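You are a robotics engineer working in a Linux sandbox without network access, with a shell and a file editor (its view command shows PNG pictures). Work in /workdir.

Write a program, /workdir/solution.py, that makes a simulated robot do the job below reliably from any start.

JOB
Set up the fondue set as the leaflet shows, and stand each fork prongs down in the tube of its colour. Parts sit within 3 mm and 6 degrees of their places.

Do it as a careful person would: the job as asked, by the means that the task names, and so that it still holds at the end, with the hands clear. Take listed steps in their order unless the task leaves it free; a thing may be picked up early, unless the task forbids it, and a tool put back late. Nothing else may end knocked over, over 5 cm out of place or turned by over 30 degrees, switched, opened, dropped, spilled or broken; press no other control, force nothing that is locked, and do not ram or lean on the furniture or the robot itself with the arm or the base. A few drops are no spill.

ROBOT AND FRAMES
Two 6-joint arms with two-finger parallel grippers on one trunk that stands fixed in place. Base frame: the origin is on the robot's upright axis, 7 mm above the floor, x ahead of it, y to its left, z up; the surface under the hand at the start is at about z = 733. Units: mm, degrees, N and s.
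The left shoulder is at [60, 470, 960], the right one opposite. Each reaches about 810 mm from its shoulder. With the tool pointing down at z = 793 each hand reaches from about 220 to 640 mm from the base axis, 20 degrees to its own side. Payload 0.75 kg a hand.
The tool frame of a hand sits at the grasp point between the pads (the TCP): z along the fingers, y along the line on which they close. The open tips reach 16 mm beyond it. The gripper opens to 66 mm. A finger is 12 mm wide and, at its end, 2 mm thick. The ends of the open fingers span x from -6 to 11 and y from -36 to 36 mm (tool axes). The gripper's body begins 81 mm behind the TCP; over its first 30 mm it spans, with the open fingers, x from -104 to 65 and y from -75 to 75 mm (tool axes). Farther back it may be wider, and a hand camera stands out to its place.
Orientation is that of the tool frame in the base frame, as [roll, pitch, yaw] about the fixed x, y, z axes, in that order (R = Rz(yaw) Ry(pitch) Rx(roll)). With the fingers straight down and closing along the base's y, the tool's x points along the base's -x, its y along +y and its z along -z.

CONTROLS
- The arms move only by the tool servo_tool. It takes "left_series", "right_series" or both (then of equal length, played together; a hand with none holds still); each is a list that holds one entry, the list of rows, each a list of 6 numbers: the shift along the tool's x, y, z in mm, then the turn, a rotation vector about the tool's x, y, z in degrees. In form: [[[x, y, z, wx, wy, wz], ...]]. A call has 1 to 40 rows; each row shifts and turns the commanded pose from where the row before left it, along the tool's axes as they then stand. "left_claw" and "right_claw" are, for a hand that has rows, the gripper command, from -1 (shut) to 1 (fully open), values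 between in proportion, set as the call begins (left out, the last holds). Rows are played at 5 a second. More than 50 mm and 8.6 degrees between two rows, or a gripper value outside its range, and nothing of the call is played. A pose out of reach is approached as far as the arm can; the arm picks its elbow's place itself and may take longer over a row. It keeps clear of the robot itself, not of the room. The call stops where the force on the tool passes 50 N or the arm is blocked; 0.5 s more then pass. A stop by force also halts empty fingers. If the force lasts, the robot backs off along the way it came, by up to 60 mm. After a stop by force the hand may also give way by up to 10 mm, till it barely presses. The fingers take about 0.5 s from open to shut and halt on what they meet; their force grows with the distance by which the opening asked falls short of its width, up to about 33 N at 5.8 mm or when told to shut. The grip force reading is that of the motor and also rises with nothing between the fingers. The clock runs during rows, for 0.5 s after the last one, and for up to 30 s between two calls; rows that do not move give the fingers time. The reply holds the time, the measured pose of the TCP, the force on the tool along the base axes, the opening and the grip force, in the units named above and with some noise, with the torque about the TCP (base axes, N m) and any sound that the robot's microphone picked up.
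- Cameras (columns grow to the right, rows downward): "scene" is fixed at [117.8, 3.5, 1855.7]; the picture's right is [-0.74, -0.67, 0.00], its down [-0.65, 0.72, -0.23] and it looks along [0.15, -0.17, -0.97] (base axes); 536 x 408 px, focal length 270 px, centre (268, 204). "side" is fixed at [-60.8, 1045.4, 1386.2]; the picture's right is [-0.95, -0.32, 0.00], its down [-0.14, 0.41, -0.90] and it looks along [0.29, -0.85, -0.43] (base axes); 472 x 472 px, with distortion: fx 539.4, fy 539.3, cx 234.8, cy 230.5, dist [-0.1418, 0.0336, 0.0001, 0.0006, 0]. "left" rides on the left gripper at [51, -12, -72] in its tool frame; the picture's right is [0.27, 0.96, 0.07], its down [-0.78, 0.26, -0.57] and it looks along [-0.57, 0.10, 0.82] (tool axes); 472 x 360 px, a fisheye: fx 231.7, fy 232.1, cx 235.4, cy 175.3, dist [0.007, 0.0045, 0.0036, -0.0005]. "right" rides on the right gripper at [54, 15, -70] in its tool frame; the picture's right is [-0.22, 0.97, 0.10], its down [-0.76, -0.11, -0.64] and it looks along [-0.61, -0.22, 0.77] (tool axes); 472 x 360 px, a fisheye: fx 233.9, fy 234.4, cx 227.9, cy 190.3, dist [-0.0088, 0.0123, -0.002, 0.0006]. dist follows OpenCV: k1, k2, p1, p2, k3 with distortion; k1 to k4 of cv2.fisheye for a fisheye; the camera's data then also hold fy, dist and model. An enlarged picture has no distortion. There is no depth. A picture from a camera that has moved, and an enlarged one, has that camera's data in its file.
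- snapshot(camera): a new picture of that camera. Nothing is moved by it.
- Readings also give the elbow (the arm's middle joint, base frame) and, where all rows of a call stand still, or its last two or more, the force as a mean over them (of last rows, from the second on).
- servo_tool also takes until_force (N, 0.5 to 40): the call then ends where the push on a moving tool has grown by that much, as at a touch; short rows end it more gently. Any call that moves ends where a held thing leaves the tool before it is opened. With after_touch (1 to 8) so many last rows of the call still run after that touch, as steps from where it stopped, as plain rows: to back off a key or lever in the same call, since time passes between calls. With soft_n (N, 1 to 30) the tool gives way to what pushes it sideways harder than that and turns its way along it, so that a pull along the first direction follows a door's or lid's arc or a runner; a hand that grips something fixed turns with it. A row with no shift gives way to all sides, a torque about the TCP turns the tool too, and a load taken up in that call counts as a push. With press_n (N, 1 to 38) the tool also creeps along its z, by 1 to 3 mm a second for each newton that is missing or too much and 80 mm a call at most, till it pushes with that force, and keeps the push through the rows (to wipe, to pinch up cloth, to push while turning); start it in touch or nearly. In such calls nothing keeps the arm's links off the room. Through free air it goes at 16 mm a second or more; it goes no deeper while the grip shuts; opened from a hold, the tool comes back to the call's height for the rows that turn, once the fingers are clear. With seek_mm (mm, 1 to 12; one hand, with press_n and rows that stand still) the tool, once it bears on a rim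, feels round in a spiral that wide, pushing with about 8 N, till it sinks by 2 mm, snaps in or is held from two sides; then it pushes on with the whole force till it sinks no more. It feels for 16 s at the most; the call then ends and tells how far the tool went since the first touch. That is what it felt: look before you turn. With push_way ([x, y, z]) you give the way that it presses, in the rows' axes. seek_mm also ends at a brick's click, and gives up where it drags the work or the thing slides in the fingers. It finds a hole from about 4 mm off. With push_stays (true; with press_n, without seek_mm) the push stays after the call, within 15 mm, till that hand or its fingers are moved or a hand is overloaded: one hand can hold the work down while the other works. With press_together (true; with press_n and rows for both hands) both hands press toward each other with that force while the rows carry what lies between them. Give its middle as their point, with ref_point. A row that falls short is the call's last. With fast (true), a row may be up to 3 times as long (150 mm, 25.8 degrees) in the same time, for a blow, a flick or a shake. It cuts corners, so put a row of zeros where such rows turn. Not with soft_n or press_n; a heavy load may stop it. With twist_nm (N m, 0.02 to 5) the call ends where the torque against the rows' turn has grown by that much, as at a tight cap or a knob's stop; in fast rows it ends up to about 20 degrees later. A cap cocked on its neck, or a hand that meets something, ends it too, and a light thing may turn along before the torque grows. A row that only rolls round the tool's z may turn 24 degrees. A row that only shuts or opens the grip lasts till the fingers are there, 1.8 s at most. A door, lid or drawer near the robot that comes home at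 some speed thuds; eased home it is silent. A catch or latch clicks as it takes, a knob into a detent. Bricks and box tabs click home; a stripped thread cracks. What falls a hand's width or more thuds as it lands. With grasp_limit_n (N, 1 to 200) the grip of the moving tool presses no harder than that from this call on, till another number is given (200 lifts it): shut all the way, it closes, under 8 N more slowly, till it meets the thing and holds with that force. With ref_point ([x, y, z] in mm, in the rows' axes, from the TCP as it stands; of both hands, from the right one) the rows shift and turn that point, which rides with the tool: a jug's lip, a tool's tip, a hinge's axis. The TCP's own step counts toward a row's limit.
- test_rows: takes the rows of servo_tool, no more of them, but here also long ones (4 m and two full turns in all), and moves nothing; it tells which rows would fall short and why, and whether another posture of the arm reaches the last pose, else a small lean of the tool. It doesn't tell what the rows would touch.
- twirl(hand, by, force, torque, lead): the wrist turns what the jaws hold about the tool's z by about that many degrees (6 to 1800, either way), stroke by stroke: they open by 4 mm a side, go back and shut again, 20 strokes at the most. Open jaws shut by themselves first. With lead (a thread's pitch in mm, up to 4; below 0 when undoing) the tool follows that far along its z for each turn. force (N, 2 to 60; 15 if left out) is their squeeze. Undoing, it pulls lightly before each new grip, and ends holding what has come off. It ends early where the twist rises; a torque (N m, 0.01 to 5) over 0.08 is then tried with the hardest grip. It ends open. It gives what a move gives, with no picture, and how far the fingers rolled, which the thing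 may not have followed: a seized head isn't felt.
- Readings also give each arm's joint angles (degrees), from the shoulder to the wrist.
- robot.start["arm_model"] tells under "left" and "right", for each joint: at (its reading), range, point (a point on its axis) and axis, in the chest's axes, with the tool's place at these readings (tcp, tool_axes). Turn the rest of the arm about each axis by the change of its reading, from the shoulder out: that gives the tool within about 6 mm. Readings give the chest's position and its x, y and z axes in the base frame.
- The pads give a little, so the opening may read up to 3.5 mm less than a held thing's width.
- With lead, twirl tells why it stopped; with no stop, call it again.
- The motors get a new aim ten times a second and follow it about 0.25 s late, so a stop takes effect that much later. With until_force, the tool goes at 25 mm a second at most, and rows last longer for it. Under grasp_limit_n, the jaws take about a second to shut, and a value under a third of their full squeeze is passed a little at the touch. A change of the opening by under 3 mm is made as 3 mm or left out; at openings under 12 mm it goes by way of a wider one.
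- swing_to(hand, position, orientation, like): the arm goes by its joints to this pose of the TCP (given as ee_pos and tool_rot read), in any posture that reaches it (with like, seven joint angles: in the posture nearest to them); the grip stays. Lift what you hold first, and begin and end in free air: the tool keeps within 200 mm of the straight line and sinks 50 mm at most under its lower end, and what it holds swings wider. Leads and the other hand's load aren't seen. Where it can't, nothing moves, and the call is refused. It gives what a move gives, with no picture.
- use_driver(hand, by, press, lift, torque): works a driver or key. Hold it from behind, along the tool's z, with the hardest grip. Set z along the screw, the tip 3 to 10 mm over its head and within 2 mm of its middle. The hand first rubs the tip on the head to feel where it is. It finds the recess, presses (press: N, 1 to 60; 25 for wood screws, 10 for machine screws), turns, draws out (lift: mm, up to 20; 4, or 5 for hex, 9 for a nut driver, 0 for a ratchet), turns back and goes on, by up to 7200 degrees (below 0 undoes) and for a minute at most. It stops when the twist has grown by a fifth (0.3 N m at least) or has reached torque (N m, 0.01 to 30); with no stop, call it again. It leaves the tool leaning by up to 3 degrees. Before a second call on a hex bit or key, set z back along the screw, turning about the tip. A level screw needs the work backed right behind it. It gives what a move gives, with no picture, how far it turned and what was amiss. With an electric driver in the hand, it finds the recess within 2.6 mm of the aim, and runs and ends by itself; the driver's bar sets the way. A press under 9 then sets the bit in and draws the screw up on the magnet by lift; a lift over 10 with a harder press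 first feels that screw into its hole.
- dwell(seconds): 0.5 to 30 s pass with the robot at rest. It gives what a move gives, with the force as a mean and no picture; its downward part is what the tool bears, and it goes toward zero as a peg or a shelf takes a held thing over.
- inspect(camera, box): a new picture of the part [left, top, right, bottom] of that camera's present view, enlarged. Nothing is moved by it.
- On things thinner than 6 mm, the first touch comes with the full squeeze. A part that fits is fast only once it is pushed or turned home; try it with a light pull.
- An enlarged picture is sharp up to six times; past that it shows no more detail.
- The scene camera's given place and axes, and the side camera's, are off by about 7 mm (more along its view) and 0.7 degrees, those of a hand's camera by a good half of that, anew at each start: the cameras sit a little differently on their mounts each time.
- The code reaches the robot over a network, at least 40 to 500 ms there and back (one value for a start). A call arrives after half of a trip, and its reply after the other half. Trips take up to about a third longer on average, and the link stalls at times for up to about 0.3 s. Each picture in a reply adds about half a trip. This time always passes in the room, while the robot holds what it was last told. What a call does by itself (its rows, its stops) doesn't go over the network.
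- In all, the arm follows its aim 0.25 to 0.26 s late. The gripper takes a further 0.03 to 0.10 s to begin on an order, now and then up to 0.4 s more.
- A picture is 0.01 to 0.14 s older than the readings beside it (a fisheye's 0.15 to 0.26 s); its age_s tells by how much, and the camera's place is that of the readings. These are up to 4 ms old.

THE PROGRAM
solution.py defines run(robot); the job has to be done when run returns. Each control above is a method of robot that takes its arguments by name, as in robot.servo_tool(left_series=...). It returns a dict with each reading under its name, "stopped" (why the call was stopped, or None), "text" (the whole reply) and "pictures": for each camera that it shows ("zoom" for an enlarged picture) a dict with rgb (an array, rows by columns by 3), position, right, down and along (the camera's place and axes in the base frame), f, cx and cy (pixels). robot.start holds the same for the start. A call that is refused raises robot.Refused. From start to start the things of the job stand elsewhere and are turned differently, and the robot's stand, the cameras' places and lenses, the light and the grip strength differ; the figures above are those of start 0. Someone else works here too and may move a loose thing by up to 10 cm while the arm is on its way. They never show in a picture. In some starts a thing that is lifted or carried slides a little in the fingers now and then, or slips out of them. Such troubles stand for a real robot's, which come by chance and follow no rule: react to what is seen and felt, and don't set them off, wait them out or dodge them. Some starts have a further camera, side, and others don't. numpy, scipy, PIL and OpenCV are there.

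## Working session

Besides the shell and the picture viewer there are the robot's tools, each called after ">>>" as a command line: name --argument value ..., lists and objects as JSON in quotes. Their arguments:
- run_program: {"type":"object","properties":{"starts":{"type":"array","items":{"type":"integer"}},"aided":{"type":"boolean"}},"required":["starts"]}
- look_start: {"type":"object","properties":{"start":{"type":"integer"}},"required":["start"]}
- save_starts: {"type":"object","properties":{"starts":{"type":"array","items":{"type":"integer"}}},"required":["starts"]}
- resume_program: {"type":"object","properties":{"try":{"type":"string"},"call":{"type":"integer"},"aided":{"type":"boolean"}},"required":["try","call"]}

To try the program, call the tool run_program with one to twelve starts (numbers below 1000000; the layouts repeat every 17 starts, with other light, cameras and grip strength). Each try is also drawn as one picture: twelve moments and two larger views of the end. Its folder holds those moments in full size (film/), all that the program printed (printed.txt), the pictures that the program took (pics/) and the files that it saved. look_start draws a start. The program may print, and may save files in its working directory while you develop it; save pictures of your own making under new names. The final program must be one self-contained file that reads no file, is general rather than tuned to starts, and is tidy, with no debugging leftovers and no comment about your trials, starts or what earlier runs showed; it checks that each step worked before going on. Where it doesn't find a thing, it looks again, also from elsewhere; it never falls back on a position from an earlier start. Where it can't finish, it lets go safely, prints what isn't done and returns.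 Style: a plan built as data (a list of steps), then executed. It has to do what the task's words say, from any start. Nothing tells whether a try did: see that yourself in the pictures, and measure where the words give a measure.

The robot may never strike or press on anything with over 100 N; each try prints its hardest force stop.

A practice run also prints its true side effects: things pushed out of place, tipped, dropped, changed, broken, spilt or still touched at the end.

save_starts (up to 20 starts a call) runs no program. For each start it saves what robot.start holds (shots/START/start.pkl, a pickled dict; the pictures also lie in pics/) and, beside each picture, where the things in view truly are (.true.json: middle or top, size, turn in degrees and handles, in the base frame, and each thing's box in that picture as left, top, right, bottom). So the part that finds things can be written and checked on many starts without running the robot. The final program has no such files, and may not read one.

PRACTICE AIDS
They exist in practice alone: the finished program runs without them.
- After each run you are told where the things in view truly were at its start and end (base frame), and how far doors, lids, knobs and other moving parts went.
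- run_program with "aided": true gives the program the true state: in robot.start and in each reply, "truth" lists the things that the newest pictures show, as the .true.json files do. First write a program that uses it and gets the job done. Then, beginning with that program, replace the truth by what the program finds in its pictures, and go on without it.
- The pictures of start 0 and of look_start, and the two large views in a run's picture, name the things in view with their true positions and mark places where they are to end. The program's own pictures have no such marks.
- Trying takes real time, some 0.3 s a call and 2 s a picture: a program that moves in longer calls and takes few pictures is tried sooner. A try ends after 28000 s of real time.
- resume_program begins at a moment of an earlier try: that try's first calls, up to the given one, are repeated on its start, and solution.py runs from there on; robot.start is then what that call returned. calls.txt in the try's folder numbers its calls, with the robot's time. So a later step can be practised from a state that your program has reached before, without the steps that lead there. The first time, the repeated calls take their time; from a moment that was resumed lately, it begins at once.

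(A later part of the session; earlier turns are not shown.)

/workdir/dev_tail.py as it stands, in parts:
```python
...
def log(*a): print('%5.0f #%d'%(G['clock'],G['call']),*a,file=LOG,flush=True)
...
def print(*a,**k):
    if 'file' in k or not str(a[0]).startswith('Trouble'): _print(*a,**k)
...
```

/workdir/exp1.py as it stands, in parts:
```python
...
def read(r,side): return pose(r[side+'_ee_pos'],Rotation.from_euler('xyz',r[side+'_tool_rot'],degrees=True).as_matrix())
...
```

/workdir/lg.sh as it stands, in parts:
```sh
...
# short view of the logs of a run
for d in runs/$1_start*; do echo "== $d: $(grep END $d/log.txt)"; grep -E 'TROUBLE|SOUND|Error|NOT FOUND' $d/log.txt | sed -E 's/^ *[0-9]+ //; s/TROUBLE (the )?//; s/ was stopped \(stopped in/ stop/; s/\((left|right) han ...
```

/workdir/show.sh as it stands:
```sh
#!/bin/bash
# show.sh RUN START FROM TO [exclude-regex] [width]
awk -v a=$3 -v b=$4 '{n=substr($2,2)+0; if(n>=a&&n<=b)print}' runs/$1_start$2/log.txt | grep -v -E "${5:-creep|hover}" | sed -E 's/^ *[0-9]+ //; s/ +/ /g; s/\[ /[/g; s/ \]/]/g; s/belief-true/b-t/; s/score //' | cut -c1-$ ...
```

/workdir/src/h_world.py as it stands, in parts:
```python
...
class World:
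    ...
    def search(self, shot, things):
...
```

>>> run_program --starts '[0,14,11,15,17,5]' --aided true

```text
start 0: the program ran to its end; ended at 661 s after 448 calls; force stops 0; side effects: none; picture: runs/026_start0/film.png
truly, at the start (base frame, mm): slate slab middle [468.0, -141.0, 777.0], turned 60.0 degrees; burner cup middle [236.0, -132.0, 744.0], turned -96.0 degrees; fuel paste tin middle [240.0, -341.0, 747.0], turned -70.0 degrees; burner cover middle [274.0, 34.0, 741.0], turned 176.0 degrees; stove leg middle [264.0, -453.0, 783.0], turned -74.0 degrees; stove leg middle [243.0, -489.0, 783.0], turned 43.0 degrees; stove leg middle [221.0, -526.0, 783.0], turned 84.0 degrees; iron ring middle [460.0, 202.0, 748.0], turned 83.0 degrees; small caquelon middle [485.0, -463.0, 767.0], turned -136.0 degrees; long fork middle [279.0, 237.0, 739.0], turned -88.0 degrees; long fork middle [228.0, 217.0, 739.0], turned -88.0 degrees; long fork middle [347.0, 163.0, 739.0], turned -92.0 degrees; long fork middle [312.0, 220.0, 739.0], turned -95.0 degrees; wooden rest middle [464.0, 201.0, 739.0], turned -112.0 degrees; leg block middle [243.0, -489.0, 746.0], turned -120.0 degrees; leaflet middle [758.0, -66.0, 866.0], turned -94.0 degrees
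truly, at the end (base frame, mm): slate slab middle [468.0, -141.0, 777.0], turned 60.0 degrees; burner cup middle [236.0, -132.0, 744.0], turned -96.0 degrees; fuel paste tin middle [240.0, -341.0, 747.0], turned -70.0 degrees; burner cover middle [274.0, 34.0, 741.0], turned 176.0 degrees; stove leg middle [264.0, -453.0, 783.0], turned -74.0 degrees; stove leg middle [243.0, -489.0, 783.0], turned 43.0 degrees; stove leg middle [221.0, -526.0, 783.0], turned 84.0 degrees; iron ring middle [460.0, 202.0, 748.0], turned 123.0 degrees; small caquelon middle [485.0, -463.0, 767.0], turned -136.0 degrees; long fork middle [279.0, 237.0, 739.0], turned -88.0 degrees; long fork middle [228.0, 217.0, 739.0], turned -88.0 degrees; long fork middle [347.0, 163.0, 739.0], turned -92.0 degrees; long fork middle [320.0, 305.0, 739.0], turned -95.0 degrees; wooden rest middle [474.0, 204.0, 739.0], turned -97.0 degrees; leg block middle [243.0, -489.0, 746.0], turned -120.0 degrees; pepper mill middle [767.0, 519.0, 823.0], turned -124.0 degrees

start 14: the program ran to its end; ended at 621 s after 393 calls; force stops 0; side effects: none; picture: runs/026_start14/film.png
truly, at the start (base frame, mm): slate slab middle [538.0, -55.0, 783.0], turned -168.0 degrees; burner cup middle [604.0, -226.0, 751.0], turned 100.0 degrees; fuel paste tin middle [336.0, -102.0, 754.0], turned 27.0 degrees; burner cover middle [277.0, 15.0, 747.0], turned 6.0 degrees; stove leg middle [353.0, -265.0, 789.0], turned -135.0 degrees; stove leg middle [345.0, -307.0, 789.0], turned -33.0 degrees; stove leg middle [338.0, -348.0, 789.0], turned 62.0 degrees; iron ring middle [502.0, 176.0, 754.0], turned -84.0 degrees; small caquelon middle [610.0, -434.0, 773.0], turned 125.0 degrees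; long fork middle [301.0, 237.0, 746.0], turned -102.0 degrees; long fork middle [392.0, 216.0, 746.0], turned -85.0 degrees; long fork middle [338.0, 117.0, 746.0], turned -95.0 degrees; long fork middle [216.0, 209.0, 746.0], turned -93.0 degrees; leg block middle [345.0, -307.0, 752.0], turned -100.0 degrees; wooden rest middle [498.0, 179.0, 746.0], turned -92.0 degrees
truly, at the end (base frame, mm): slate slab middle [538.0, -55.0, 783.0], turned -168.0 degrees; burner cup middle [604.0, -226.0, 751.0], turned 100.0 degrees; fuel paste tin middle [336.0, -102.0, 754.0], turned 27.0 degrees; burner cover middle [277.0, 15.0, 747.0], turned 6.0 degrees; stove leg middle [353.0, -265.0, 789.0], turned -135.0 degrees; stove leg middle [345.0, -307.0, 789.0], turned -33.0 degrees; stove leg middle [338.0, -348.0, 789.0], turned 62.0 degrees; iron ring middle [544.0, 244.0, 742.0], turned -82.0 degrees; small caquelon middle [610.0, -434.0, 773.0], turned 125.0 degrees; long fork middle [290.0, 240.0, 746.0], turned -113.0 degrees; long fork middle [339.0, 206.0, 746.0], turned -98.0 degrees; long fork middle [305.0, 118.0, 746.0], turned -87.0 degrees; long fork middle [216.0, 209.0, 746.0], turned -93.0 degrees

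start 11: the program ran to its end; ended at 701 s after 470 calls; force stops 0; side effects: none; picture: runs/026_start11/film.png
truly, at the start (base frame, mm): slate slab middle [603.0, -80.0, 782.0], turned -89.0 degrees; burner cup middle [427.0, -173.0, 749.0], turned 102.0 degrees; fuel paste tin middle [283.0, -184.0, 752.0], turned -94.0 degrees; burner cover middle [373.0, -43.0, 746.0], turned -12.0 degrees; stove leg middle [371.0, -355.0, 788.0], turned -54.0 degrees; stove leg middle [389.0, -393.0, 788.0], turned 44.0 degrees; stove leg middle [408.0, -430.0, 788.0], turned 103.0 degrees; iron ring middle [548.0, 250.0, 753.0], turned -65.0 degrees; small caquelon middle [583.0, -382.0, 772.0], turned 50.0 degrees; long fork middle [366.0, 249.0, 744.0], turned -98.0 degrees; long fork middle [268.0, 284.0, 744.0], turned 96.0 degrees; long fork middle [309.0, 263.0, 744.0], turned -81.0 degrees; long fork middle [422.0, 274.0, 744.0], turned 93.0 degrees; wooden rest middle [551.0, 252.0, 744.0], turned -85.0 degrees; leg block middle [389.0, -393.0, 751.0], turned -64.0 degrees
truly, at the end (base frame, mm): slate slab middle [603.0, -80.0, 782.0], turned -89.0 degrees; burner cup middle [427.0, -173.0, 749.0], turned 102.0 degrees; fuel paste tin middle [283.0, -184.0, 752.0], turned -94.0 degrees; burner cover middle [373.0, -43.0, 746.0], turned -12.0 degrees; stove leg middle [371.0, -355.0, 788.0], turned -54.0 degrees; stove leg middle [389.0, -393.0, 788.0], turned 44.0 degrees; stove leg middle [408.0, -430.0, 788.0], turned 103.0 degrees; iron ring middle [550.0, 251.0, 753.0], turned -63.0 degrees; small caquelon middle [583.0, -382.0, 772.0], turned 50.0 degrees; long fork middle [366.0, 249.0, 744.0], turned -98.0 degrees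; long fork middle [268.0, 284.0, 744.0], turned 96.0 degrees; long fork middle [309.0, 263.0, 744.0], turned -81.0 degrees; long fork middle [422.0, 274.0, 744.0], turned 93.0 degrees; wooden rest middle [562.0, 248.0, 744.0], turned -94.0 degrees; leaflet middle [815.0, -2.0, 871.0], turned -87.0 degrees; pepper mill middle [795.0, 588.0, 828.0], turned -102.0 degrees

start 15: the program ran to its end; ended at 476 s after 359 calls; force stops 0; side effects: none; picture: runs/026_start15/film.png
truly, at the start (base frame, mm): slate slab middle [555.0, -44.0, 776.0], turned -91.0 degrees; burner cup middle [342.0, 144.0, 743.0], turned 178.0 degrees; fuel paste tin middle [376.0, -204.0, 746.0], turned 168.0 degrees; burner cover middle [417.0, -18.0, 740.0], turned 172.0 degrees; stove leg middle [404.0, -339.0, 782.0], turned 23.0 degrees; stove leg middle [407.0, -381.0, 782.0], turned 87.0 degrees; stove leg middle [409.0, -422.0, 782.0], turned 108.0 degrees; iron ring middle [571.0, 290.0, 747.0], turned 135.0 degrees; small caquelon middle [603.0, -342.0, 766.0], turned -116.0 degrees; long fork middle [278.0, 357.0, 739.0], turned 98.0 degrees; long fork middle [430.0, 370.0, 739.0], turned 89.0 degrees; long fork middle [390.0, 303.0, 739.0], turned 100.0 degrees; long fork middle [359.0, 326.0, 739.0], turned 99.0 degrees; wooden rest middle [572.0, 286.0, 738.0], turned -46.0 degrees; leg block middle [407.0, -381.0, 745.0], turned -87.0 degrees
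truly, at the end (base frame, mm): slate slab middle [555.0, -44.0, 776.0], turned -91.0 degrees; burner cup middle [342.0, 144.0, 743.0], turned 178.0 degrees; fuel paste tin middle [376.0, -204.0, 746.0], turned 168.0 degrees; burner cover middle [417.0, -18.0, 740.0], turned 172.0 degrees; stove leg middle [404.0, -339.0, 782.0], turned 23.0 degrees; stove leg middle [407.0, -381.0, 782.0], turned 87.0 degrees; stove leg middle [409.0, -422.0, 782.0], turned 108.0 degrees; iron ring middle [571.0, 291.0, 746.0], turned 120.0 degrees; small caquelon middle [603.0, -342.0, 766.0], turned -116.0 degrees; long fork middle [278.0, 357.0, 739.0], turned 98.0 degrees; long fork middle [430.0, 370.0, 739.0], turned 89.0 degrees; long fork middle [390.0, 303.0, 739.0], turned 100.0 degrees; long fork middle [359.0, 326.0, 739.0], turned 99.0 degrees

start 17: the program ran to its end; ended at 642 s after 438 calls; force stops 0; side effects: none; picture: runs/026_start17/film.png
truly, at the start (base frame, mm): slate slab middle [468.0, -141.0, 777.0], turned 60.0 degrees; burner cup middle [236.0, -132.0, 744.0], turned -96.0 degrees; fuel paste tin middle [240.0, -341.0, 747.0], turned -70.0 degrees; burner cover middle [274.0, 34.0, 741.0], turned 176.0 degrees; stove leg middle [264.0, -453.0, 783.0], turned -74.0 degrees; stove leg middle [243.0, -489.0, 783.0], turned 43.0 degrees; stove leg middle [221.0, -526.0, 783.0], turned 84.0 degrees; iron ring middle [460.0, 202.0, 748.0], turned 83.0 degrees; small caquelon middle [485.0, -463.0, 767.0], turned -136.0 degrees; long fork middle [279.0, 237.0, 739.0], turned -88.0 degrees; long fork middle [228.0, 217.0, 739.0], turned -88.0 degrees; long fork middle [347.0, 163.0, 739.0], turned -92.0 degrees; long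 fork middle [312.0, 220.0, 739.0], turned -95.0 degrees; wooden rest middle [464.0, 201.0, 739.0], turned -112.0 degrees; leaflet middle [758.0, -66.0, 866.0], turned -94.0 degrees; leg block middle [243.0, -489.0, 746.0], turned -120.0 degrees
truly, at the end (base frame, mm): slate slab middle [468.0, -141.0, 777.0], turned 60.0 degrees; burner cup middle [236.0, -132.0, 744.0], turned -96.0 degrees; fuel paste tin middle [240.0, -341.0, 747.0], turned -70.0 degrees; burner cover middle [274.0, 34.0, 741.0], turned 176.0 degrees; stove leg middle [264.0, -453.0, 783.0], turned -74.0 degrees; stove leg middle [243.0, -489.0, 783.0], turned 43.0 degrees; stove leg middle [221.0, -526.0, 783.0], turned 84.0 degrees; iron ring middle [461.0, 203.0, 748.0], turned 67.0 degrees; small caquelon middle [485.0, -463.0, 767.0], turned -136.0 degrees; long fork middle [279.0, 237.0, 739.0], turned -88.0 degrees; long fork middle [228.0, 217.0, 739.0], turned -88.0 degrees; long fork middle [347.0, 163.0, 739.0], turned -92.0 degrees; long fork middle [312.0, 220.0, 739.0], turned -95.0 degrees; wooden rest middle [469.0, 198.0, 739.0], turned -111.0 degrees; leaflet middle [758.0, -66.0, 866.0], turned -94.0 degrees; leg block middle [243.0, -489.0, 746.0], turned -120.0 degrees

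start 5: the program ran to its end; ended at 704 s after 452 calls; force stops 0; side effects: none; picture: runs/026_start5/film.png
truly, at the start (base frame, mm): slate slab middle [527.0, -100.0, 776.0], turned -85.0 degrees; burner cup middle [293.0, -116.0, 744.0], turned 173.0 degrees; fuel paste tin middle [357.0, -267.0, 747.0], turned -21.0 degrees; burner cover middle [324.0, 44.0, 740.0], turned 166.0 degrees; stove leg middle [356.0, -345.0, 782.0], turned -82.0 degrees; stove leg middle [327.0, -375.0, 782.0], turned -135.0 degrees; stove leg middle [298.0, -406.0, 782.0], turned -68.0 degrees; iron ring middle [562.0, 226.0, 747.0], turned -21.0 degrees; small caquelon middle [534.0, -416.0, 766.0], turned 102.0 degrees; long fork middle [428.0, 275.0, 739.0], turned -84.0 degrees; long fork middle [323.0, 244.0, 739.0], turned -100.0 degrees; long fork middle [369.0, 289.0, 739.0], turned -96.0 degrees; long fork middle [263.0, 251.0, 739.0], turned -107.0 degrees; wooden rest middle [559.0, 224.0, 739.0], turned -62.0 degrees; leg block middle [327.0, -375.0, 745.0], turned -133.0 degrees
truly, at the end (base frame, mm): slate slab middle [527.0, -100.0, 776.0], turned -85.0 degrees; burner cup middle [293.0, -116.0, 744.0], turned 173.0 degrees; fuel paste tin middle [357.0, -267.0, 747.0], turned -21.0 degrees; burner cover middle [324.0, 44.0, 740.0], turned 166.0 degrees; stove leg middle [356.0, -345.0, 782.0], turned -82.0 degrees; stove leg middle [327.0, -375.0, 782.0], turned -135.0 degrees; stove leg middle [298.0, -406.0, 782.0], turned -68.0 degrees; iron ring middle [564.0, 222.0, 747.0], turned -8.0 degrees; small caquelon middle [534.0, -416.0, 766.0], turned 102.0 degrees; long fork middle [428.0, 275.0, 739.0], turned -84.0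 degrees; long fork middle [323.0, 244.0, 739.0], turned -100.0 degrees; long fork middle [369.0, 289.0, 739.0], turned -96.0 degrees; long fork middle [263.0, 251.0, 739.0], turned -107.0 degrees; wooden rest middle [563.0, 222.0, 739.0], turned -53.0 degrees; pepper mill middle [823.0, 478.0, 823.0], turned -65.0 degrees; leaflet middle [774.0, -24.0, 865.0], turned -93.0 degrees
```

```bash
cd /workdir && cat > t_g.py <<'E'
import re,glob,sys
R=[]
for f in sorted(glob.glob('runs/%s*/log.txt'%sys.argv[1])):
    for seg in re.split(r' G ang ',open(f).read())[1:]:
        m=re.match(r'(\d+) lean (\S+) depth (\S+) sg (\d)(?: abs (\S+))?',seg)
        g=re.search(r'grip 0 -> (\S+)',seg); g1=re.search(r'G1 (\S+) \[(.*?)\]',seg); g2=re.search(r'G2 (\S+) \[(.*?)\]',seg); t=re.search(r'TROUBLE (.*)',seg)
        v=lambda g:'z%.1f rx%.0f ry%.0f'%tuple(float(g[2].split()[i]) for i in(2,3,4)) if g else '-'
        R.append((float(m[3]),abs(int(m[2])),abs((int(m[1])-30)%120-60),f[14:].split('/')[0],m[2],m[5],g and g[1],v(g1),v(g2) if v(g2)[-8:]!=v(g1)[-8:] else '',t[1][-60:][:0]+('SLIP' if 'left the' in t[1] else t[1][4:30]) if t else ''))
for r in sorted(R): print('d%g'%r[0],'L'+r[4],'h%d'%r[2],'s'+r[3],'a%s'%r[5],*r[6:])
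E
python3 t_g.py 026
```

```text
d1.7 L0 h32 s5 a179 28.1 z-0.9 rx-0 ry0 - SLIP
d1.7 L0 h53 s0 a147 27.9 z1.3 rx2 ry5 z1.9 rx2 ry6 
d1.7 L0 h57 s5 a147 27.7 z-0.8 rx0 ry0  
d1.7 L0 h58 s14 a-92 28.4 z0.3 rx0 ry-1 - SLIP
d1.7 L-25 h2 s11 a-152 27.6 z0.1 rx0 ry0  
d1.7 L-25 h5 s15 a86 25.7 z-1.0 rx-1 ry-4 z-1.0 rx-1 ry-5 
d1.7 L-25 h9 s5 a81 27.7 z-2.0 rx0 ry-1  
d1.7 L-25 h10 s15 a-39 None -  iron ring isn't where it w
d1.7 L-25 h12 s15 a102 27.0 -  SLIP
d1.7 L-25 h13 s0 a65 25.7 z-0.2 rx2 ry-0  
d1.7 L-25 h15 s14 a-15 25.9 z0.4 rx1 ry-1  
d1.7 L-25 h18 s17 a-132 25.6 z-0.8 rx-0 ry-1  
d1.7 L25 h22 s17 a112 25.6 z0.2 rx1 ry-1  
d1.7 L-25 h23 s5 a-173 26.3 z-0.4 rx0 ry-0  
d1.7 L-25 h26 s17 a-56 25.6 z0.7 rx3 ry-0  
d1.7 L25 h37 s0 a173 25.7 z-1.4 rx2 ry-0 z0.3 rx3 ry-0 
d1.7 L-25 h38 s15 a9 25.7 z0.1 rx2 ry1 z1.3 rx3 ry1 
d1.7 L25 h47 s5 a-78 25.7 z-0.4 rx0 ry1  
d1.7 L25 h50 s11 a-80 26.0 z0.5 rx-0 ry1  
d1.7 L25 h52 s5 a-98 25.7 z1.1 rx1 ry-0 z1.1 rx1 ry-1 
d1.7 L25 h54 s15 a29 26.9 -  SLIP
d1.7 L25 h55 s17 a25 26.8 -  SLIP
d1.7 L-25 h60 s5 a150 28.1 z-1.6 rx1 ry-0  
d1.7 L-40 h2 s11 a-152 27.6 z1.0 rx-1 ry-0  
d1.7 L40 h7 s0 a-157 25.7 z-6.5 rx0 ry-0  
d1.7 L-40 h14 s0 a-15 25.7 z0.1 rx0 ry1  
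d1.7 L40 h18 s11 a-175 26.0 z-4.3 rx1 ry-0  
d1.7 L40 h22 s14 a-128 25.9 z0.4 rx1 ry-0  
d1.7 L40 h26 s17 a-56 25.6 z-3.7 rx-1 ry-0  
d1.7 L40 h28 s14 a-123 25.7 z-3.3 rx2 ry0  
d1.7 L40 h28 s14 a117 None -  iron ring isn't where it w
d1.7 L40 h35 s17 a54 28.2 -  SLIP
d1.7 L-40 h36 s14 a127 25.9 z-13.9 rx-9 ry16 z-12.5 rx-8 ry17 iron ring can't be put dow
d1.7 L-40 h37 s5 a53 28.4 z0.4 rx2 ry-0  
d1.7 L-40 h43 s5 a133 25.9 z-1.0 rx0 ry-0  
d1.7 L40 h44 s17 a-75 25.6 z0.4 rx0 ry1  
d1.7 L40 h59 s0 a30 25.7 z-5.8 rx2 ry1 z-5.9 rx2 ry2 
d1.7 L-40 h59 s11 a-91 25.6 z-4.7 rx-2 ry-2 z-5.9 rx-2 ry0 
d1.7 L-47 h5 s17 a84 28.0 z-0.6 rx2 ry-1  
d1.7 L-47 h14 s5 a-144 27.9 z2.2 rx-8 ry1 z5.5 rx-8 ry3 
d1.7 L-47 h19 s15 a71 None -  iron ring isn't where it w
d1.7 L-47 h48 s11 a-78 26.4 z1.2 rx0 ry2  
d4 L0 h36 s17 a53 27.6 z-0.1 rx0 ry1 z-0.1 rx0 ry0 
d4 L0 h44 s0 a45 26.0 z-0.3 rx-0 ry-1 z-0.3 rx0 ry-1 
d4 L-25 h13 s11 a-138 26.8 z0.6 rx1 ry0  
d4 L25 h13 s15 a-18 None -  iron ring isn't where it w
d4 L25 h13 s5 a78 25.7 z1.1 rx1 ry-0  
d4 L25 h20 s11 a-131 26.0 z0.5 rx-0 ry-2 z0.5 rx-1 ry-2 
d4 L-25 h24 s5 a-126 25.7 z-0.3 rx4 ry-1  
d4 L-25 h25 s15 a116 None -  iron ring isn't where it w
d4 L25 h27 s14 a-122 28.1 z-0.3 rx0 ry2 z-0.3 rx2 ry4 
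d4 L25 h30 s0 a119 27.7 z0.6 rx1 ry1 z0.7 rx1 ry0 
d4 L-25 h33 s17 a123 28.2 z0.0 rx1 ry-0  
d4 L-25 h39 s15 a129 26.8 z-0.9 rx3 ry-4 z-1.0 rx6 ry-10 SLIP
d4 L-25 h46 s15 a43 25.9 z-1.8 rx0 ry-1  
d4 L40 h8 s11 a-170 26.0 z-0.1 rx-1 ry0  
d4 L40 h8 s17 a83 25.8 z-2.5 rx3 ry1  
d4 L-40 h9 s14 a-22 None -  iron ring isn't where it w
d4 L-40 h13 s11 a-17 28.0 z1.5 rx2 ry1  
d4 L-40 h16 s11 a106 25.6 z-1.9 rx2 ry1  
d4 L-40 h17 s0 a73 26.0 z1.4 rx-1 ry-1 z1.3 rx-2 ry-1 
d4 L40 h17 s17 a-132 26.0 z-1.7 rx1 ry-0  
d4 L-40 h43 s5 a47 26.5 z-0.6 rx1 ry1  
d4 L-40 h44 s15 a-73 None -  iron ring isn't where it w
d4 L40 h60 s5 a30 28.3 z-0.5 rx-2 ry-0  
d7 L0 h25 s11 a-125 27.2 z-2.1 rx0 ry-0 z-2.1 rx-0 ry-1 
d7 L0 h28 s14 a-123 None -  fingers don't get down to 
d7 L0 h29 s14 a-121 28.1 z-3.1 rx-2 ry-4  
d7 L0 h32 s0 a59 28.4 z-1.4 rx0 ry-0  
d7 L25 h9 s11 a-21 27.2 z0.3 rx-1 ry0  
d7 L-25 h32 s0 a2 28.4 z0.2 rx-0 ry-1  
d7 L25 h32 s17 a123 28.4 z-0.1 rx0 ry-1  
d7 L25 h37 s14 a-113 27.7 z2.0 rx-4 ry14 z3.3 rx-16 ry20 
d7 L-25 h55 s15 a-85 27.7 z-0.4 rx1 ry1  
d7 L25 h56 s15 a33 None -  iron ring isn't where it w
d7 L-40 h15 s0 a75 26.4 z-0.2 rx0 ry-0 z-0.2 rx1 ry0 
d7 L-40 h33 s0 a2 28.4 z-0.2 rx-1 ry-1  
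d7 L-40 h41 s14 a10 None -  iron ring isn't where it w
d7 L40 h43 s14 a132 None -  iron ring isn't where it w
d7 L-40 h47 s11 a-111 27.6 z0.3 rx0 ry0 z1.4 rx-1 ry0 
d7 L-47 h7 s14 a-157 28.6 z-0.4 rx-0 ry-0  
d7 L-47 h29 s0 a-121 29.3 z-1.8 rx0 ry-0  
d7 L-47 h31 s17 a121 28.4 z1.0 rx-1 ry1  
d7 L-47 h36 s15 a-66 27.9 z-1.9 rx-1 ry0  
```

```bash
cd /workdir && for s in 14 15; do grep -E 'G ang|TROUBLE|find iron|MISS|SOUND' runs/026_start$s/log.txt | sed -E 's/^ *[0-9]+ //; s/ +/ /g; s/was stopped.*: //' | cut -c1-150 | awk '/TROUBLE/{f=1} f' | head -24; echo; done
```

```text
#56 TROUBLE the iron ring can't be put down the way it is held
#56 TROUBLE the iron ring can't be put down the way it is held
#56 TROUBLE the iron ring can't be put down the way it is held
#56 TROUBLE the iron ring can't be put down the way it is held
#56 TROUBLE the iron ring can't be put down the way it is held
#74 find iron ring (array([495.6, 185. , 752.5]), 0, 'true [ -8.8 -243.5 14.5] yaw 74 tilt 0 belief-true [ 1.4 -1.6 -0.1]')
#74 G ang 105 lean -25 depth 1.7 sg 1 abs -15
#104 G ang 358 lean 40 depth 1.7 sg 0 abs -123
#132 G ang 358 lean 0 depth 7.0 sg 1 abs -123
#141 TROUBLE the fingers don't get down to the iron ring
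#156 G ang 352 lean 40 depth 1.7 sg 0 abs -128
#184 G ang 359 lean 0 depth 7.0 sg 0 abs -121
#215 G ang 357 lean 25 depth 4.0 sg 1 abs -122
#243 G ang 323 lean -47 depth 7.0 sg 0 abs -157
#270 G ang 7 lean 25 depth 7.0 sg 0 abs -113
#283 pic 79 iron ring score 0.13 len 301 d [ 1.2 5.8 0.3 0.5 -0.3 -4.3] MISS
#299 G ang 28 lean 0 depth 1.7 sg 1 abs -92
#315 TROUBLE the left arm the held thing left the tool; the commanded pose is now the measured one)
#329 find iron ring (array([543. , 238.7, 753.2]), 0, 'true [ -68. -291.2 2.5] yaw 86 tilt 0 belief-true [ 4.2 1. 11.6]')
#329 G ang 11 lean -40 depth 7.0 sg 1 abs 10
#331 pic 91 iron ring score 0.10 len 813 d [ 0.8 -0.2 0.2 0.5 0.6 0.1] MISS
#331 TROUBLE the iron ring isn't where it was
#345 G ang 339 lean -40 depth 4.0 sg 1 abs -22
#347 pic 93 iron ring score 0.13 len 820 d [-0.4 -0. 0.2 0.9 0.2 -0.1] MISS

#110 TROUBLE the left arm the held thing left the tool; the commanded pose is now the measured one)
#122 find iron ring (array([588.8, 295. , 746.7]), 0, 'true [-333.6 33.2 14.5] yaw -134 tilt 0 belief-true [0.3 1.3 0.4]')
#122 G ang 248 lean -25 depth 1.7 sg 0 abs 9
#154 G ang 9 lean -25 depth 4.0 sg 1 abs 129
#175 TROUBLE the left arm the held thing left the tool; the commanded pose is now the measured one)
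#187 find iron ring (array([573.6, 348.4, 745.5]), 0, 'true [-385.3 16.3 14.5] yaw -151 tilt 0 belief-true [-0.9 2.4 -1.4]')
#187 G ang 342 lean -25 depth 1.7 sg 1 abs 102
#197 TROUBLE the left arm the held thing left the tool; the commanded pose is now the measured one)
#209 find iron ring (array([591.7, 355.7, 746.2]), 0, 'true [-392.7 34.2 14.5] yaw -155 tilt 0 belief-true [-0.9 2.4 -1.2]')
#209 G ang 174 lean -47 depth 7.0 sg 0 abs -66
#242 pic 67 iron ring score 0.16 len 324 d [ 0.6 0.2 0.1 0.4 -0.2 -0.3] MISS
#242 pic 68 iron ring score 0.12 len 98 d [-0.1 0.3 0.3 -0.2 0.1 2.2] MISS
#242 G ang 223 lean 25 depth 4.0 sg 1 abs -18
#245 pic 69 iron ring score 0.22 len 384 d [ 2.3 0.6 0.5 -0.2 0.3 1. ] MISS
#245 pic 70 iron ring score 0.28 len 202 d [ 2.2 0.7 0.7 -0.6 0.2 1.2] MISS
#245 TROUBLE the iron ring isn't where it was
#258 G ang 274 lean 25 depth 7.0 sg 0 abs 33
#261 pic 72 iron ring score 0.06 len 257 d [ 1.1 3.8 -0.1 -0. 0. -0. ] MISS
#261 pic 73 iron ring score 0.02 len 328 d [ 1.1 -1.3 -0.3 -0.1 0. -1.5] MISS
#261 TROUBLE the iron ring isn't where it was
#273 find iron ring (array([531.6, 251.4, 744.9]), 4, 'true [-289.6 -24.1 10.5] yaw -147 tilt 6 belief-true [0.8 1.1 1.6]')
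#273 G ang 284 lean -25 depth 4.0 sg 0 abs 43
#302 pic 84 iron ring score 0.25 len 618 d [ 0.5 -1.2 -0.8 -0.6 0.6 1.8] MISS
#302 pic 85 iron ring score 0.29 len 191 d [ 0.6 0.8 0.1 -0.1 1. 0.6] MISS
```

```bash
cd /workdir && ./show.sh 024 7 505 560 'xxx' 150
```

```text
#505 creep err [0.8 -0.9 0.6] 1.0 sl 0+0+-- open 43.7
#505 sink [0.8 -0.9 0.6]
#506 grip 0 -> 25.9 33.0
#507 straight err [-1.2 -1.4 -5.2] 0.9 open 25.9
#509 pic 92 iron ring 0.87 len 466 d [0.8 3.7 -0.5 0. -0.3 -4.7] 
#509 pic 93 iron ring 0.86 len 89 d [0. 0. 0. 0. -0. -0.] 
#509 iron ring tilt 0.8 true [-23.6 -210.1 41.5] yaw -177 tilt 1 b-t [1.9 0.2 -0.3]
#510 travel right err [1.1 -5.1 -5.] q [33 49 52 12 51 -32] open 25.9
#512 pic 94 slab 0.65 len 212 d [0.6 -0.2 -0.2 -0.1 -0.1 0.] 
#512 pic 95 slab 0.65 len 400 d [0.2 0.1 0.2 -0. 0. 0.1] 
#512 pic 94 stove leg 0.68 len 144 d [0.1 -0. -0.6 0.1 -0. -0.] 
#512 pic 95 stove leg 0.68 len 162 d [0. -0. 0. 0. 0. -0.] 
#512 pic 94 stove leg 0.00 len 0 d [-0. -0. 0. 0. 0. 0.] MISS
#512 pic 95 stove leg 0.00 len 0 d [-0. -0. 0. 0. 0. 0.] MISS
#512 pic 94 stove leg 0.00 len 0 d [-0. -0. 0. 0. 0. 0.] MISS
#512 pic 95 stove leg 0.77 len 60 d [0.2 0. -0.3 -0.1 -0. -0.] 
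#512 pic 94 iron ring 0.85 len 135 d [0. 0. -0.1 0.1 -0. -0.1] 
#512 pic 95 iron ring 0.86 len 474 d [0. 0. -0. 0. -0. 0.] 
#512 iron ring tilt 0.6 true [-39.8 3.5 128.5] yaw 119 tilt 1 b-t [-0.4 -1.2 -0.4]
#513 creep err [3.6 -1. 3.1] 1.0 sl 0+0+-- open 25.9
#514 creep err [1.8 -0.1 1.5] 1.3 sl 0+0++- open 25.9
#515 creep err [0.9 -1. 0.6] 1.5 sl 000-+- open 25.9
#516 creep err [-1.1 -1.1 -0.7] 2.0 sl 000++- open 25.9
#517 creep err [0.1 -0.8 0.9] 1.9 sl 0000-- open 25.9
#518 creep err [1. -1. 0.7] 1.9 sl 000+-+ open 25.9
#519 creep err [1.4 -0.8 2.1] 1.8 sl 000++- open 25.9
#520 creep err [-0. -0.5 1.1] 2.3 sl 000++- open 25.9
#520 hover 16 [-0. -0.5 17.1]
#522 pic 96 slab 0.67 len 173 d [0.2 0.1 0.2 0. 0. -0.] 
#522 pic 97 slab 0.65 len 379 d [0. 0.1 -0.1 0. 0. 0.] 
#522 pic 96 stove leg 0.87 len 69 d [0. 0.1 -0.1 -0. -0. 0.] 
#522 pic 97 stove leg 0.70 len 135 d [0. 0. -0. 0. -0. 0.] 
#522 pic 96 stove leg 0.00 len 0 d [0. -0. 0. 0. 0. 0.] MISS
#522 pic 97 stove leg 0.00 len 0 d [0. -0. 0. 0. 0. 0.] MISS
#522 pic 96 stove leg 0.00 len 0 d [-0. 0. 0. 0. 0. 0.] MISS
#522 pic 97 stove leg 0.84 len 43 d [0. 0. -0. -0. 0. -0.] 
#522 pic 96 iron ring 0.85 len 141 d [-0. 0.1 -0.2 0.4 -0.1 -0.1] 
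#522 pic 97 iron ring 0.83 len 471 d [0. -0. 0. -0. -0. 0.1] 
#522 iron ring tilt 2.3 true [-44.3 1.1 117.5] yaw 121 tilt 2 b-t [0.1 -1.1 -1.]
#523 creep err [2.4 -1.5 2.6] 1.9 sl 00++-- open 25.9
#524 creep err [1.2 -1.9 -2.2] 2.2 sl 00++-- open 25.9
#525 creep err [1.1 -1.9 -2.6] 2.3 sl 000+0- open 25.9
#526 creep err [1.1 -0.8 -2.3] 2.5 sl 000+-- open 25.9
#527 creep err [1.1 -0.8 -2.5] 2.4 sl 000+++ open 25.9
#528 creep err [1. -0.2 -2.4] 2.8 sl 000++- open 25.9
#529 creep err [0.7 -1.9 -3.] 2.6 sl 000-++ open 25.9
#530 creep err [0.5 -1.8 -3.1] 2.6 sl 000+-- open 25.9
#530 hover 11.5 [0.5 -1.8 8.4]
#531 creep err [1. -1.4 3.] 2.6 sl 00++-- open 25.9
#532 creep err [3.4 -0.9 1.8] 2.7 sl 00++-- open 25.9
#533 creep err [1.1 0. 1.1] 3.2 sl 000+++ open 25.9
#534 creep err [1.2 -0.5 1.] 3.2 sl 000-++ open 25.9
#535 creep err [3.3 -0.3 3.3] 3.3 sl 00++-+ open 25.9
#535 sink [3.3 -0.3 2.8]
#536 creep err [1.7 0.7 2.2] 3.7 sl 000+++ open 25.9
#537 creep err [1.7 0.7 2.1] 3.7 sl 000-++ open 25.9
#538 creep err [1.7 0.5 2.1] 3.7 sl 000-++ open 25.9
#539 creep err [1.7 0.5 2.] 3.7 sl 000-++ open 25.9
#540 creep err [1.7 0.4 2.1] 3.7 sl 000-++ open 25.9
#540 hover 0.6 [1.7 0.4 2.7]
#541 grip 37.9 -> 37.9 0.0
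#542 straight err [-3.2 -0.5 -2.] 1.0 open 37.9
#544 pic 98 slab 0.70 len 115 d [0.6 0. -0. -0. -0.1 -0.] 
#544 pic 99 slab 0.60 len 328 d [-0. -0.1 -0.1 0. 0. 0.] 
#544 pic 98 iron ring 0.86 len 191 d [-0.3 0.4 2.8 5.1 -0.2 -1.2] 
#544 pic 99 iron ring 0.80 len 647 d [0. -0. -0.1 -0.1 -0.1 -0.1] 
#544 iron ring tilt 4.9 true [-45.8 2.7 103.5] yaw 121 tilt 5 b-t [0.3 -1.1 -1.3]
#544 DONE iron ring error 1.05 [-0.3 1.5 2.7 2.9 -5.3 -118.6] true [-45.8 2.7 103.5] yaw 121 tilt 5 b-t [0.3 -1.1 -1.3]
#558 survey slab 0.67/2125, leaf 0.61/1657, caqu 0.67/1244, ring* 0.77/1064, rest 0.68/1141 MOVED 1.7 0.1, bloc 0.68/471, cove* 0.52/520, cup* 0.80/43
#558 MOVE iron ring right cost 1.1 grasp 72 final real 727
#559 travel right err [-1.3 0.8 0.8] q [28 49 51 29 58 -58] open 43.7
#560 pic 101 iron ring 0.79 len 264 d [-0.6 0.4 -0.1 0.1 0.1 0.] 
#560 iron ring tilt 5.0 true [-45.8 2.7 103.5] yaw 121 tilt 5 b-t [0.3 -1.1 -1.3]
```

```bash
cd /workdir && cat > t_hov.py <<'E'
import re,glob,sys,numpy as np,collections
D=collections.defaultdict(list)
for f in sorted(sum([glob.glob('runs/%s*/log.txt'%r) for r in sys.argv[1:]],[])):
    name='';cr=[]
    for l in open(f):
        m=re.search(r'MOVE (.*?) (left|right)',l)
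        if m: name=m[1].split()[-1]; cr=[]
        m=re.search(r'creep err \[(.*?)\] (\S+) sl (\S+)',l)
        if m: cr.append((*map(float,m[1].split()),float(m[2])))
        m=re.search(r'(hover (\S+)|sink) \[(.*?)\]',l)
        if m:
            if cr: c=np.array(cr); D[name,'sink'+last if m[2] is None else 'h'+m[2]].append((len(cr),np.hypot(*c[-1,:2]),c[-1,3],np.hypot(c[:,0],c[:,1]).max(),float(m[3].split()[2])-float(m[2] or 0)))
            cr=[]; last=m[2] or last
for k,v in D.items():
    v=np.array(v); p=lambda i:'%.1f/%.1f/%.1f'%tuple(np.percentile(v[:,i],[50,90,100]))
    if len(v)>2: print(*k,len(v),'n',p(0).replace('.0',''),'lat',p(1),'ang',p(2),*(['maxlat',p(3)] if 's' in k[1] else []),'z %.1f..%.1f'%(v[:,4].min(),v[:,4].max()))
E
python3 t_hov.py 024
```

```text
cup h13 24 n 2/3.7/8 lat 0.9/1.4/6.8 ang 0.5/1.1/1.3 z -1.5..8.1
cup h4 17 n 2/7.4/8 lat 0.9/1.4/1.8 ang 0.6/1.0/2.0 z -1.7..1.2
cup sink4 17 n 1/3/3 lat 1.2/1.8/1.9 ang 0.7/1.1/1.2 maxlat 1.2/1.8/1.9 z -2.6..1.4
cup h8.5 10 n 4.5/8/8 lat 0.4/1.1/1.1 ang 0.6/0.9/1.2 z -2.4..1.4
cup sink8.5 10 n 1.5/4.1/5 lat 1.2/1.8/4.4 ang 0.5/1.3/1.3 maxlat 1.2/2.1/4.4 z 1.6..6.0
cup h0.6 9 n 2/5/5 lat 0.5/1.1/1.3 ang 0.7/1.0/1.2 z -1.4..3.0
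tin h13 11 n 2/4/8 lat 1.1/1.4/1.4 ang 0.6/1.1/1.2 z -1.1..0.5
tin h4 11 n 1/2/3 lat 0.6/1.0/1.1 ang 1.0/1.1/1.1 z -1.1..1.2
tin sink4 11 n 1/3/3 lat 1.1/1.6/2.3 ang 1.0/1.2/1.6 maxlat 1.2/1.6/2.3 z -3.5..0.7
tin h25 14 n 2/8/8 lat 0.8/1.3/1.7 ang 0.6/2.0/2.3 z -1.2..1.5
tin h20.5 14 n 6/8/8 lat 0.6/1.9/2.7 ang 0.4/2.0/2.7 z -2.0..2.5
tin sink20.5 14 n 3/4.7/5 lat 1.3/3.5/5.8 ang 0.8/1.7/2.3 maxlat 1.7/4.0/5.8 z -0.2..17.0
tin h0.6 10 n 4.5/5/5 lat 0.6/1.9/2.5 ang 0.6/2.1/2.4 z -0.4..3.9
cover h13 15 n 3/7.6/8 lat 0.8/1.4/1.6 ang 0.7/1.6/2.4 z -1.2..2.1
cover h4 18 n 2/8/8 lat 0.8/1.0/2.1 ang 0.9/1.5/2.0 z -2.3..1.3
cover sink4 18 n 2/3/3 lat 1.3/2.4/3.1 ang 0.9/1.7/2.3 maxlat 1.6/2.7/3.1 z -1.9..0.9
cover h17 15 n 2/4.6/6 lat 0.9/1.3/1.4 ang 0.6/0.9/1.4 z -1.4..1.4
cover h12.5 15 n 4/8/8 lat 0.4/1.2/1.9 ang 0.7/1.7/2.0 z -2.9..0.5
cover sink12.5 15 n 3/4/4 lat 0.7/3.0/3.6 ang 0.6/1.9/2.4 maxlat 1.5/3.0/3.6 z -1.1..8.6
cover h0.6 8 n 3.5/5/5 lat 0.9/1.5/1.6 ang 0.7/1.8/2.8 z -1.7..1.5
leg h13 30 n 2/4/8 lat 0.6/1.4/2.9 ang 0.7/1.3/1.5 z -4.0..1.1
leg h4 31 n 2/5/8 lat 0.7/1.1/1.2 ang 0.8/1.2/1.6 z -1.3..1.3
leg sink4 31 n 1/2/3 lat 0.9/1.9/3.8 ang 0.7/1.3/1.6 maxlat 1.0/1.9/3.8 z -2.6..2.2
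leg h30 37 n 2/8/8 lat 1.0/1.8/3.4 ang 0.7/2.4/3.2 z -4.5..1.4
leg h25.5 37 n 8/8/8 lat 0.6/2.5/3.1 ang 1.0/2.3/3.3 z -4.3..2.5
leg sink25.5 37 n 4/7/11 lat 0.8/3.3/5.5 ang 1.5/2.6/3.2 maxlat 1.4/3.6/5.5 z -0.9..23.4
leg h0.6 22 n 5/5/5 lat 0.6/1.0/1.5 ang 1.4/2.5/2.7 z -1.2..3.2
ring h13 24 n 2/4.4/8 lat 0.9/1.5/2.0 ang 0.6/1.3/2.2 z -1.4..1.5
ring h4 36 n 2/8/10 lat 0.8/2.0/2.6 ang 0.6/1.3/2.1 z -4.9..1.3
ring sink4 36 n 2/3/5 lat 1.1/2.1/3.1 ang 0.8/1.5/2.3 maxlat 1.5/2.4/3.6 z -2.8..90.2
ring h16 15 n 3/8/8 lat 1.0/1.7/2.1 ang 1.0/2.2/2.8 z -1.3..1.4
ring h11.5 15 n 8/8/8 lat 1.0/2.1/3.1 ang 1.2/2.4/3.4 z -3.1..3.4
ring sink11.5 15 n 3/4/5 lat 3.3/4.6/5.1 ang 1.2/2.7/3.7 maxlat 3.5/4.6/5.1 z -0.2..9.9
ring h0.6 5 n 5/5/5 lat 0.6/1.5/1.7 ang 1.5/3.0/3.7 z 0.6..2.1
caquelon h13 6 n 3.5/6/8 lat 0.8/1.3/1.4 ang 1.0/1.2/1.2 z -1.6..1.3
caquelon h4 7 n 2/4.8/6 lat 1.0/1.4/1.8 ang 0.6/1.1/1.3 z -0.9..1.0
caquelon sink4 7 n 1/3/3 lat 0.9/1.7/1.7 ang 0.4/0.7/1.1 maxlat 1.0/1.7/1.7 z -2.8..0.9
caquelon h11 5 n 4/8/8 lat 0.5/1.5/2.1 ang 0.9/1.6/2.0 z -1.9..1.5
caquelon h6.5 5 n 4/7.6/8 lat 0.6/1.8/2.5 ang 0.9/1.0/1.0 z -0.9..1.8
caquelon sink6.5 5 n 1/2.6/3 lat 1.0/1.3/1.4 ang 0.9/1.4/1.7 maxlat 1.2/1.3/1.4 z 1.4..2.7
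caquelon h0.6 5 n 5/5/5 lat 0.8/1.3/1.3 ang 1.1/1.5/1.5 z -0.3..1.9
fork h13 66 n 2/4/8 lat 1.0/1.4/3.6 ang 0.7/1.2/1.4 z -3.7..1.4
fork h4 93 n 2/8/8 lat 0.8/1.7/2.6 ang 0.7/1.3/2.3 z -2.7..2.5
fork sink4 93 n 1/3/4 lat 1.2/2.6/4.6 ang 0.8/1.3/2.2 maxlat 1.3/2.7/5.2 z -3.5..4.2
fork h77 49 n 2/8/8 lat 1.0/1.4/3.0 ang 0.7/1.5/2.9 z -1.5..1.4
fork h72.5 49 n 5/8/8 lat 0.6/1.7/2.7 ang 0.7/1.5/2.7 z -5.3..1.9
fork sink72.5 49 n 8/11.2/17 lat 1.3/2.8/3.5 ang 1.4/2.1/3.2 maxlat 2.0/3.0/3.5 z -0.7..69.3
fork h0.6 17 n 4/5/5 lat 1.4/2.1/2.3 ang 1.7/2.0/2.4 z -1.2..4.3
```

```bash
cd /workdir && cat x_ctl.py x_modes.py | cut -c1-220 | head -60; head -c 1500 runs/024_start7/calls.txt; ls runs/024_start7 | grep -v -E '^[os][0-9]+.jpg'
```

```text
def experiment(robot):
    world=World(robot); rng=np.random.default_rng(1); P=np.array([0,0,20.]); out=[]
    for a in world.arms: a.swing(Worker.parking(a))
    for arm in world.arms:
      for k in range(10):
        while 1:
            t=shift(*arm.shoulder[:3,3])@turn(2,-arm.sign*rng.uniform(-10,25))@shift(rng.uniform(280,520),0,-40)@turn(2,rng.uniform(-60,60))@turn(1,180-rng.uniform(0,35))@turn(2,rng.uniform(-60,60))
            if strain(arm.joints_for(t))<3: break
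        q=arm.joints_for(shift(z=30)@t); n=int(np.abs(q-arm.joints).max()/6)+3; arm.follow(arm.joints+eased(n)[:,None]*(q-arm.joints)); log('target',np.round(q))
        err=lambda h:apply(arm.hand.pose,P)-apply(shift(z=h)@t,P)
        arm.creep(shift(z=14)@t,P); e14=err(14); arm.creep(shift(z=6)@t,P); e6=err(6)
        for n in range(8):
            arm.creep(shift(z=min(2.5,err(0)[2]))@t,P)
            if norm(err(0)[:2])<.7 and err(0)[2]<3.5: break
        e2=err(2.5); arm.creep(shift(z=-1)@t,P); out.append(np.r_[norm(e14[:2]),e14[2],norm(e6[:2]),e6[2],n+1,norm(e2[:2]),e2[2],norm(err(-1)[:2]),err(-1)[2]])
        arm.straight(shift(z=45)@t)
      arm.swing(Worker.parking(arm))
    log('\n',np.array(out),'\nrms',np.sqrt((np.array(out)**2).mean(0)))
def experiment(robot):
    world=World(robot); arm=world.arms[0]; np.set_printoptions(precision=2); one=np.ones(6); e6=np.eye(6)[5]; rng=np.random.default_rng(0)
    def test(name,f,n=12):
        arm.swing(flat(520,-400,1060,10)@turn(1,150)); arm.play([arm.command+2*one]); q0=arm.command.copy(); L=[]
        for k in range(n): arm.play(f(q0,k)); L.append(arm.command-arm.joints)
        L=np.array(L); d=np.diff(L,axis=0); log(name,'mean',L.mean(0),'sd',d.std(0)/2**.5)
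        if name in 'EF': log('\n',L)
    test('A',lambda q0,k:[arm.command+.2*n*one for n in(1,2,3)])
    test('B',lambda q0,k:[arm.command+n*(.2*one+2*e6) for n in(1,2,3)])
    test('C',lambda q0,k:[arm.command+.6*one])
    test('D',lambda q0,k:[arm.command+.6*one+5*e6])
    test('E',lambda q0,k:[q0-4*one,q0-4*one,q0-2*one,q0-one,q0])
    test('F',lambda q0,k:[q0-4*one,q0-4*one,q0-2*one,q0-rng.uniform(.7,1.3,6),q0])
    test('G',lambda q0,k:[q0-4*one,q0-4*one,q0-2*one,q0-one,q0+.05*k*one])
    test('H',lambda q0,k:[arm.command+.6*one,arm.command+.6*one+3*e6,arm.command+.6*one+3*e6])
1 2.6 s swing_to
2 5.6 s swing_to
3 5.8 s snapshot
4 6.0 s inspect
5 6.3 s inspect
6 6.5 s inspect
7 6.7 s inspect
8 7.0 s inspect
9 7.2 s inspect
10 7.5 s inspect
11 7.8 s inspect
12 8.0 s inspect
13 8.2 s inspect
14 8.7 s inspect
15 8.9 s inspect
16 32.4 s servo_tool
17 34.2 s servo_tool
18 34.4 s inspect
19 37.0 s servo_tool
20 37.2 s inspect
21 39.5 s servo_tool
22 39.7 s inspect
23 41.4 s servo_tool
24 41.6 s inspect
25 46.2 s servo_tool
26 46.3 s inspect
27 50.1 s servo_tool
28 50.2 s inspect
29 56.2 s servo_tool
30 62.5 s servo_tool
31 64.3 s servo_tool
32 64.5 s inspect
33 66.8 s servo_tool
34 67.0 s inspect
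35 69.2 s servo_tool
36 69.4 s inspect
37 71.3 s servo_tool
38 71.4 s inspect
39 76.5 s servo_tool
40 76.7 s inspect
41 85.8 s servo_tool
42 86.0 s inspect
43 93.1 s servo_tool
44 98.2 s servo_tool
45 98.4 s inspect
46 102.1 s servo_tool
47 103.8 s servo_tool
48 104.8 s servo_tool
49 105.0 s inspect
50 107.3 s servo_tool
51 108.4 s servo_tool
52 109.8 s servo_tool
53 112.3 s servo_tool
54 112.5 s inspect
55 116.7 s servo_tool
56 116.8 s inspect
57 120.0 s servo_tool
58 121.7 s servo_tool
59 121.8 s inspect
60 123.4 s servo_tool
61 124.4 s servo_tool
62 125.5 s servo_tool
63 126.8 s servo_tool
64 127.8 s servo_tool
65 128.9 s servo_tool
66 129.8 s servo_tool
67 131.2 s servo_tool
68 132.3 s servo_tool
69 134.0 s servo_tool
70 135.8 s servo_tool
71 137.1 s servo_tool
72 138.4 s servo_tool
73 140.3 s servo_tool
74 142.0 s servo_tool
75 143.0 s servo_tool
76 144.9 s scalls.txt
film
film.png
log.txt
moves.pkl
pics
printed.txt
solution.py
start.pkl
state396.pkl
state440.pkl
state578.pkl
state634.pkl
state685.pkl
```

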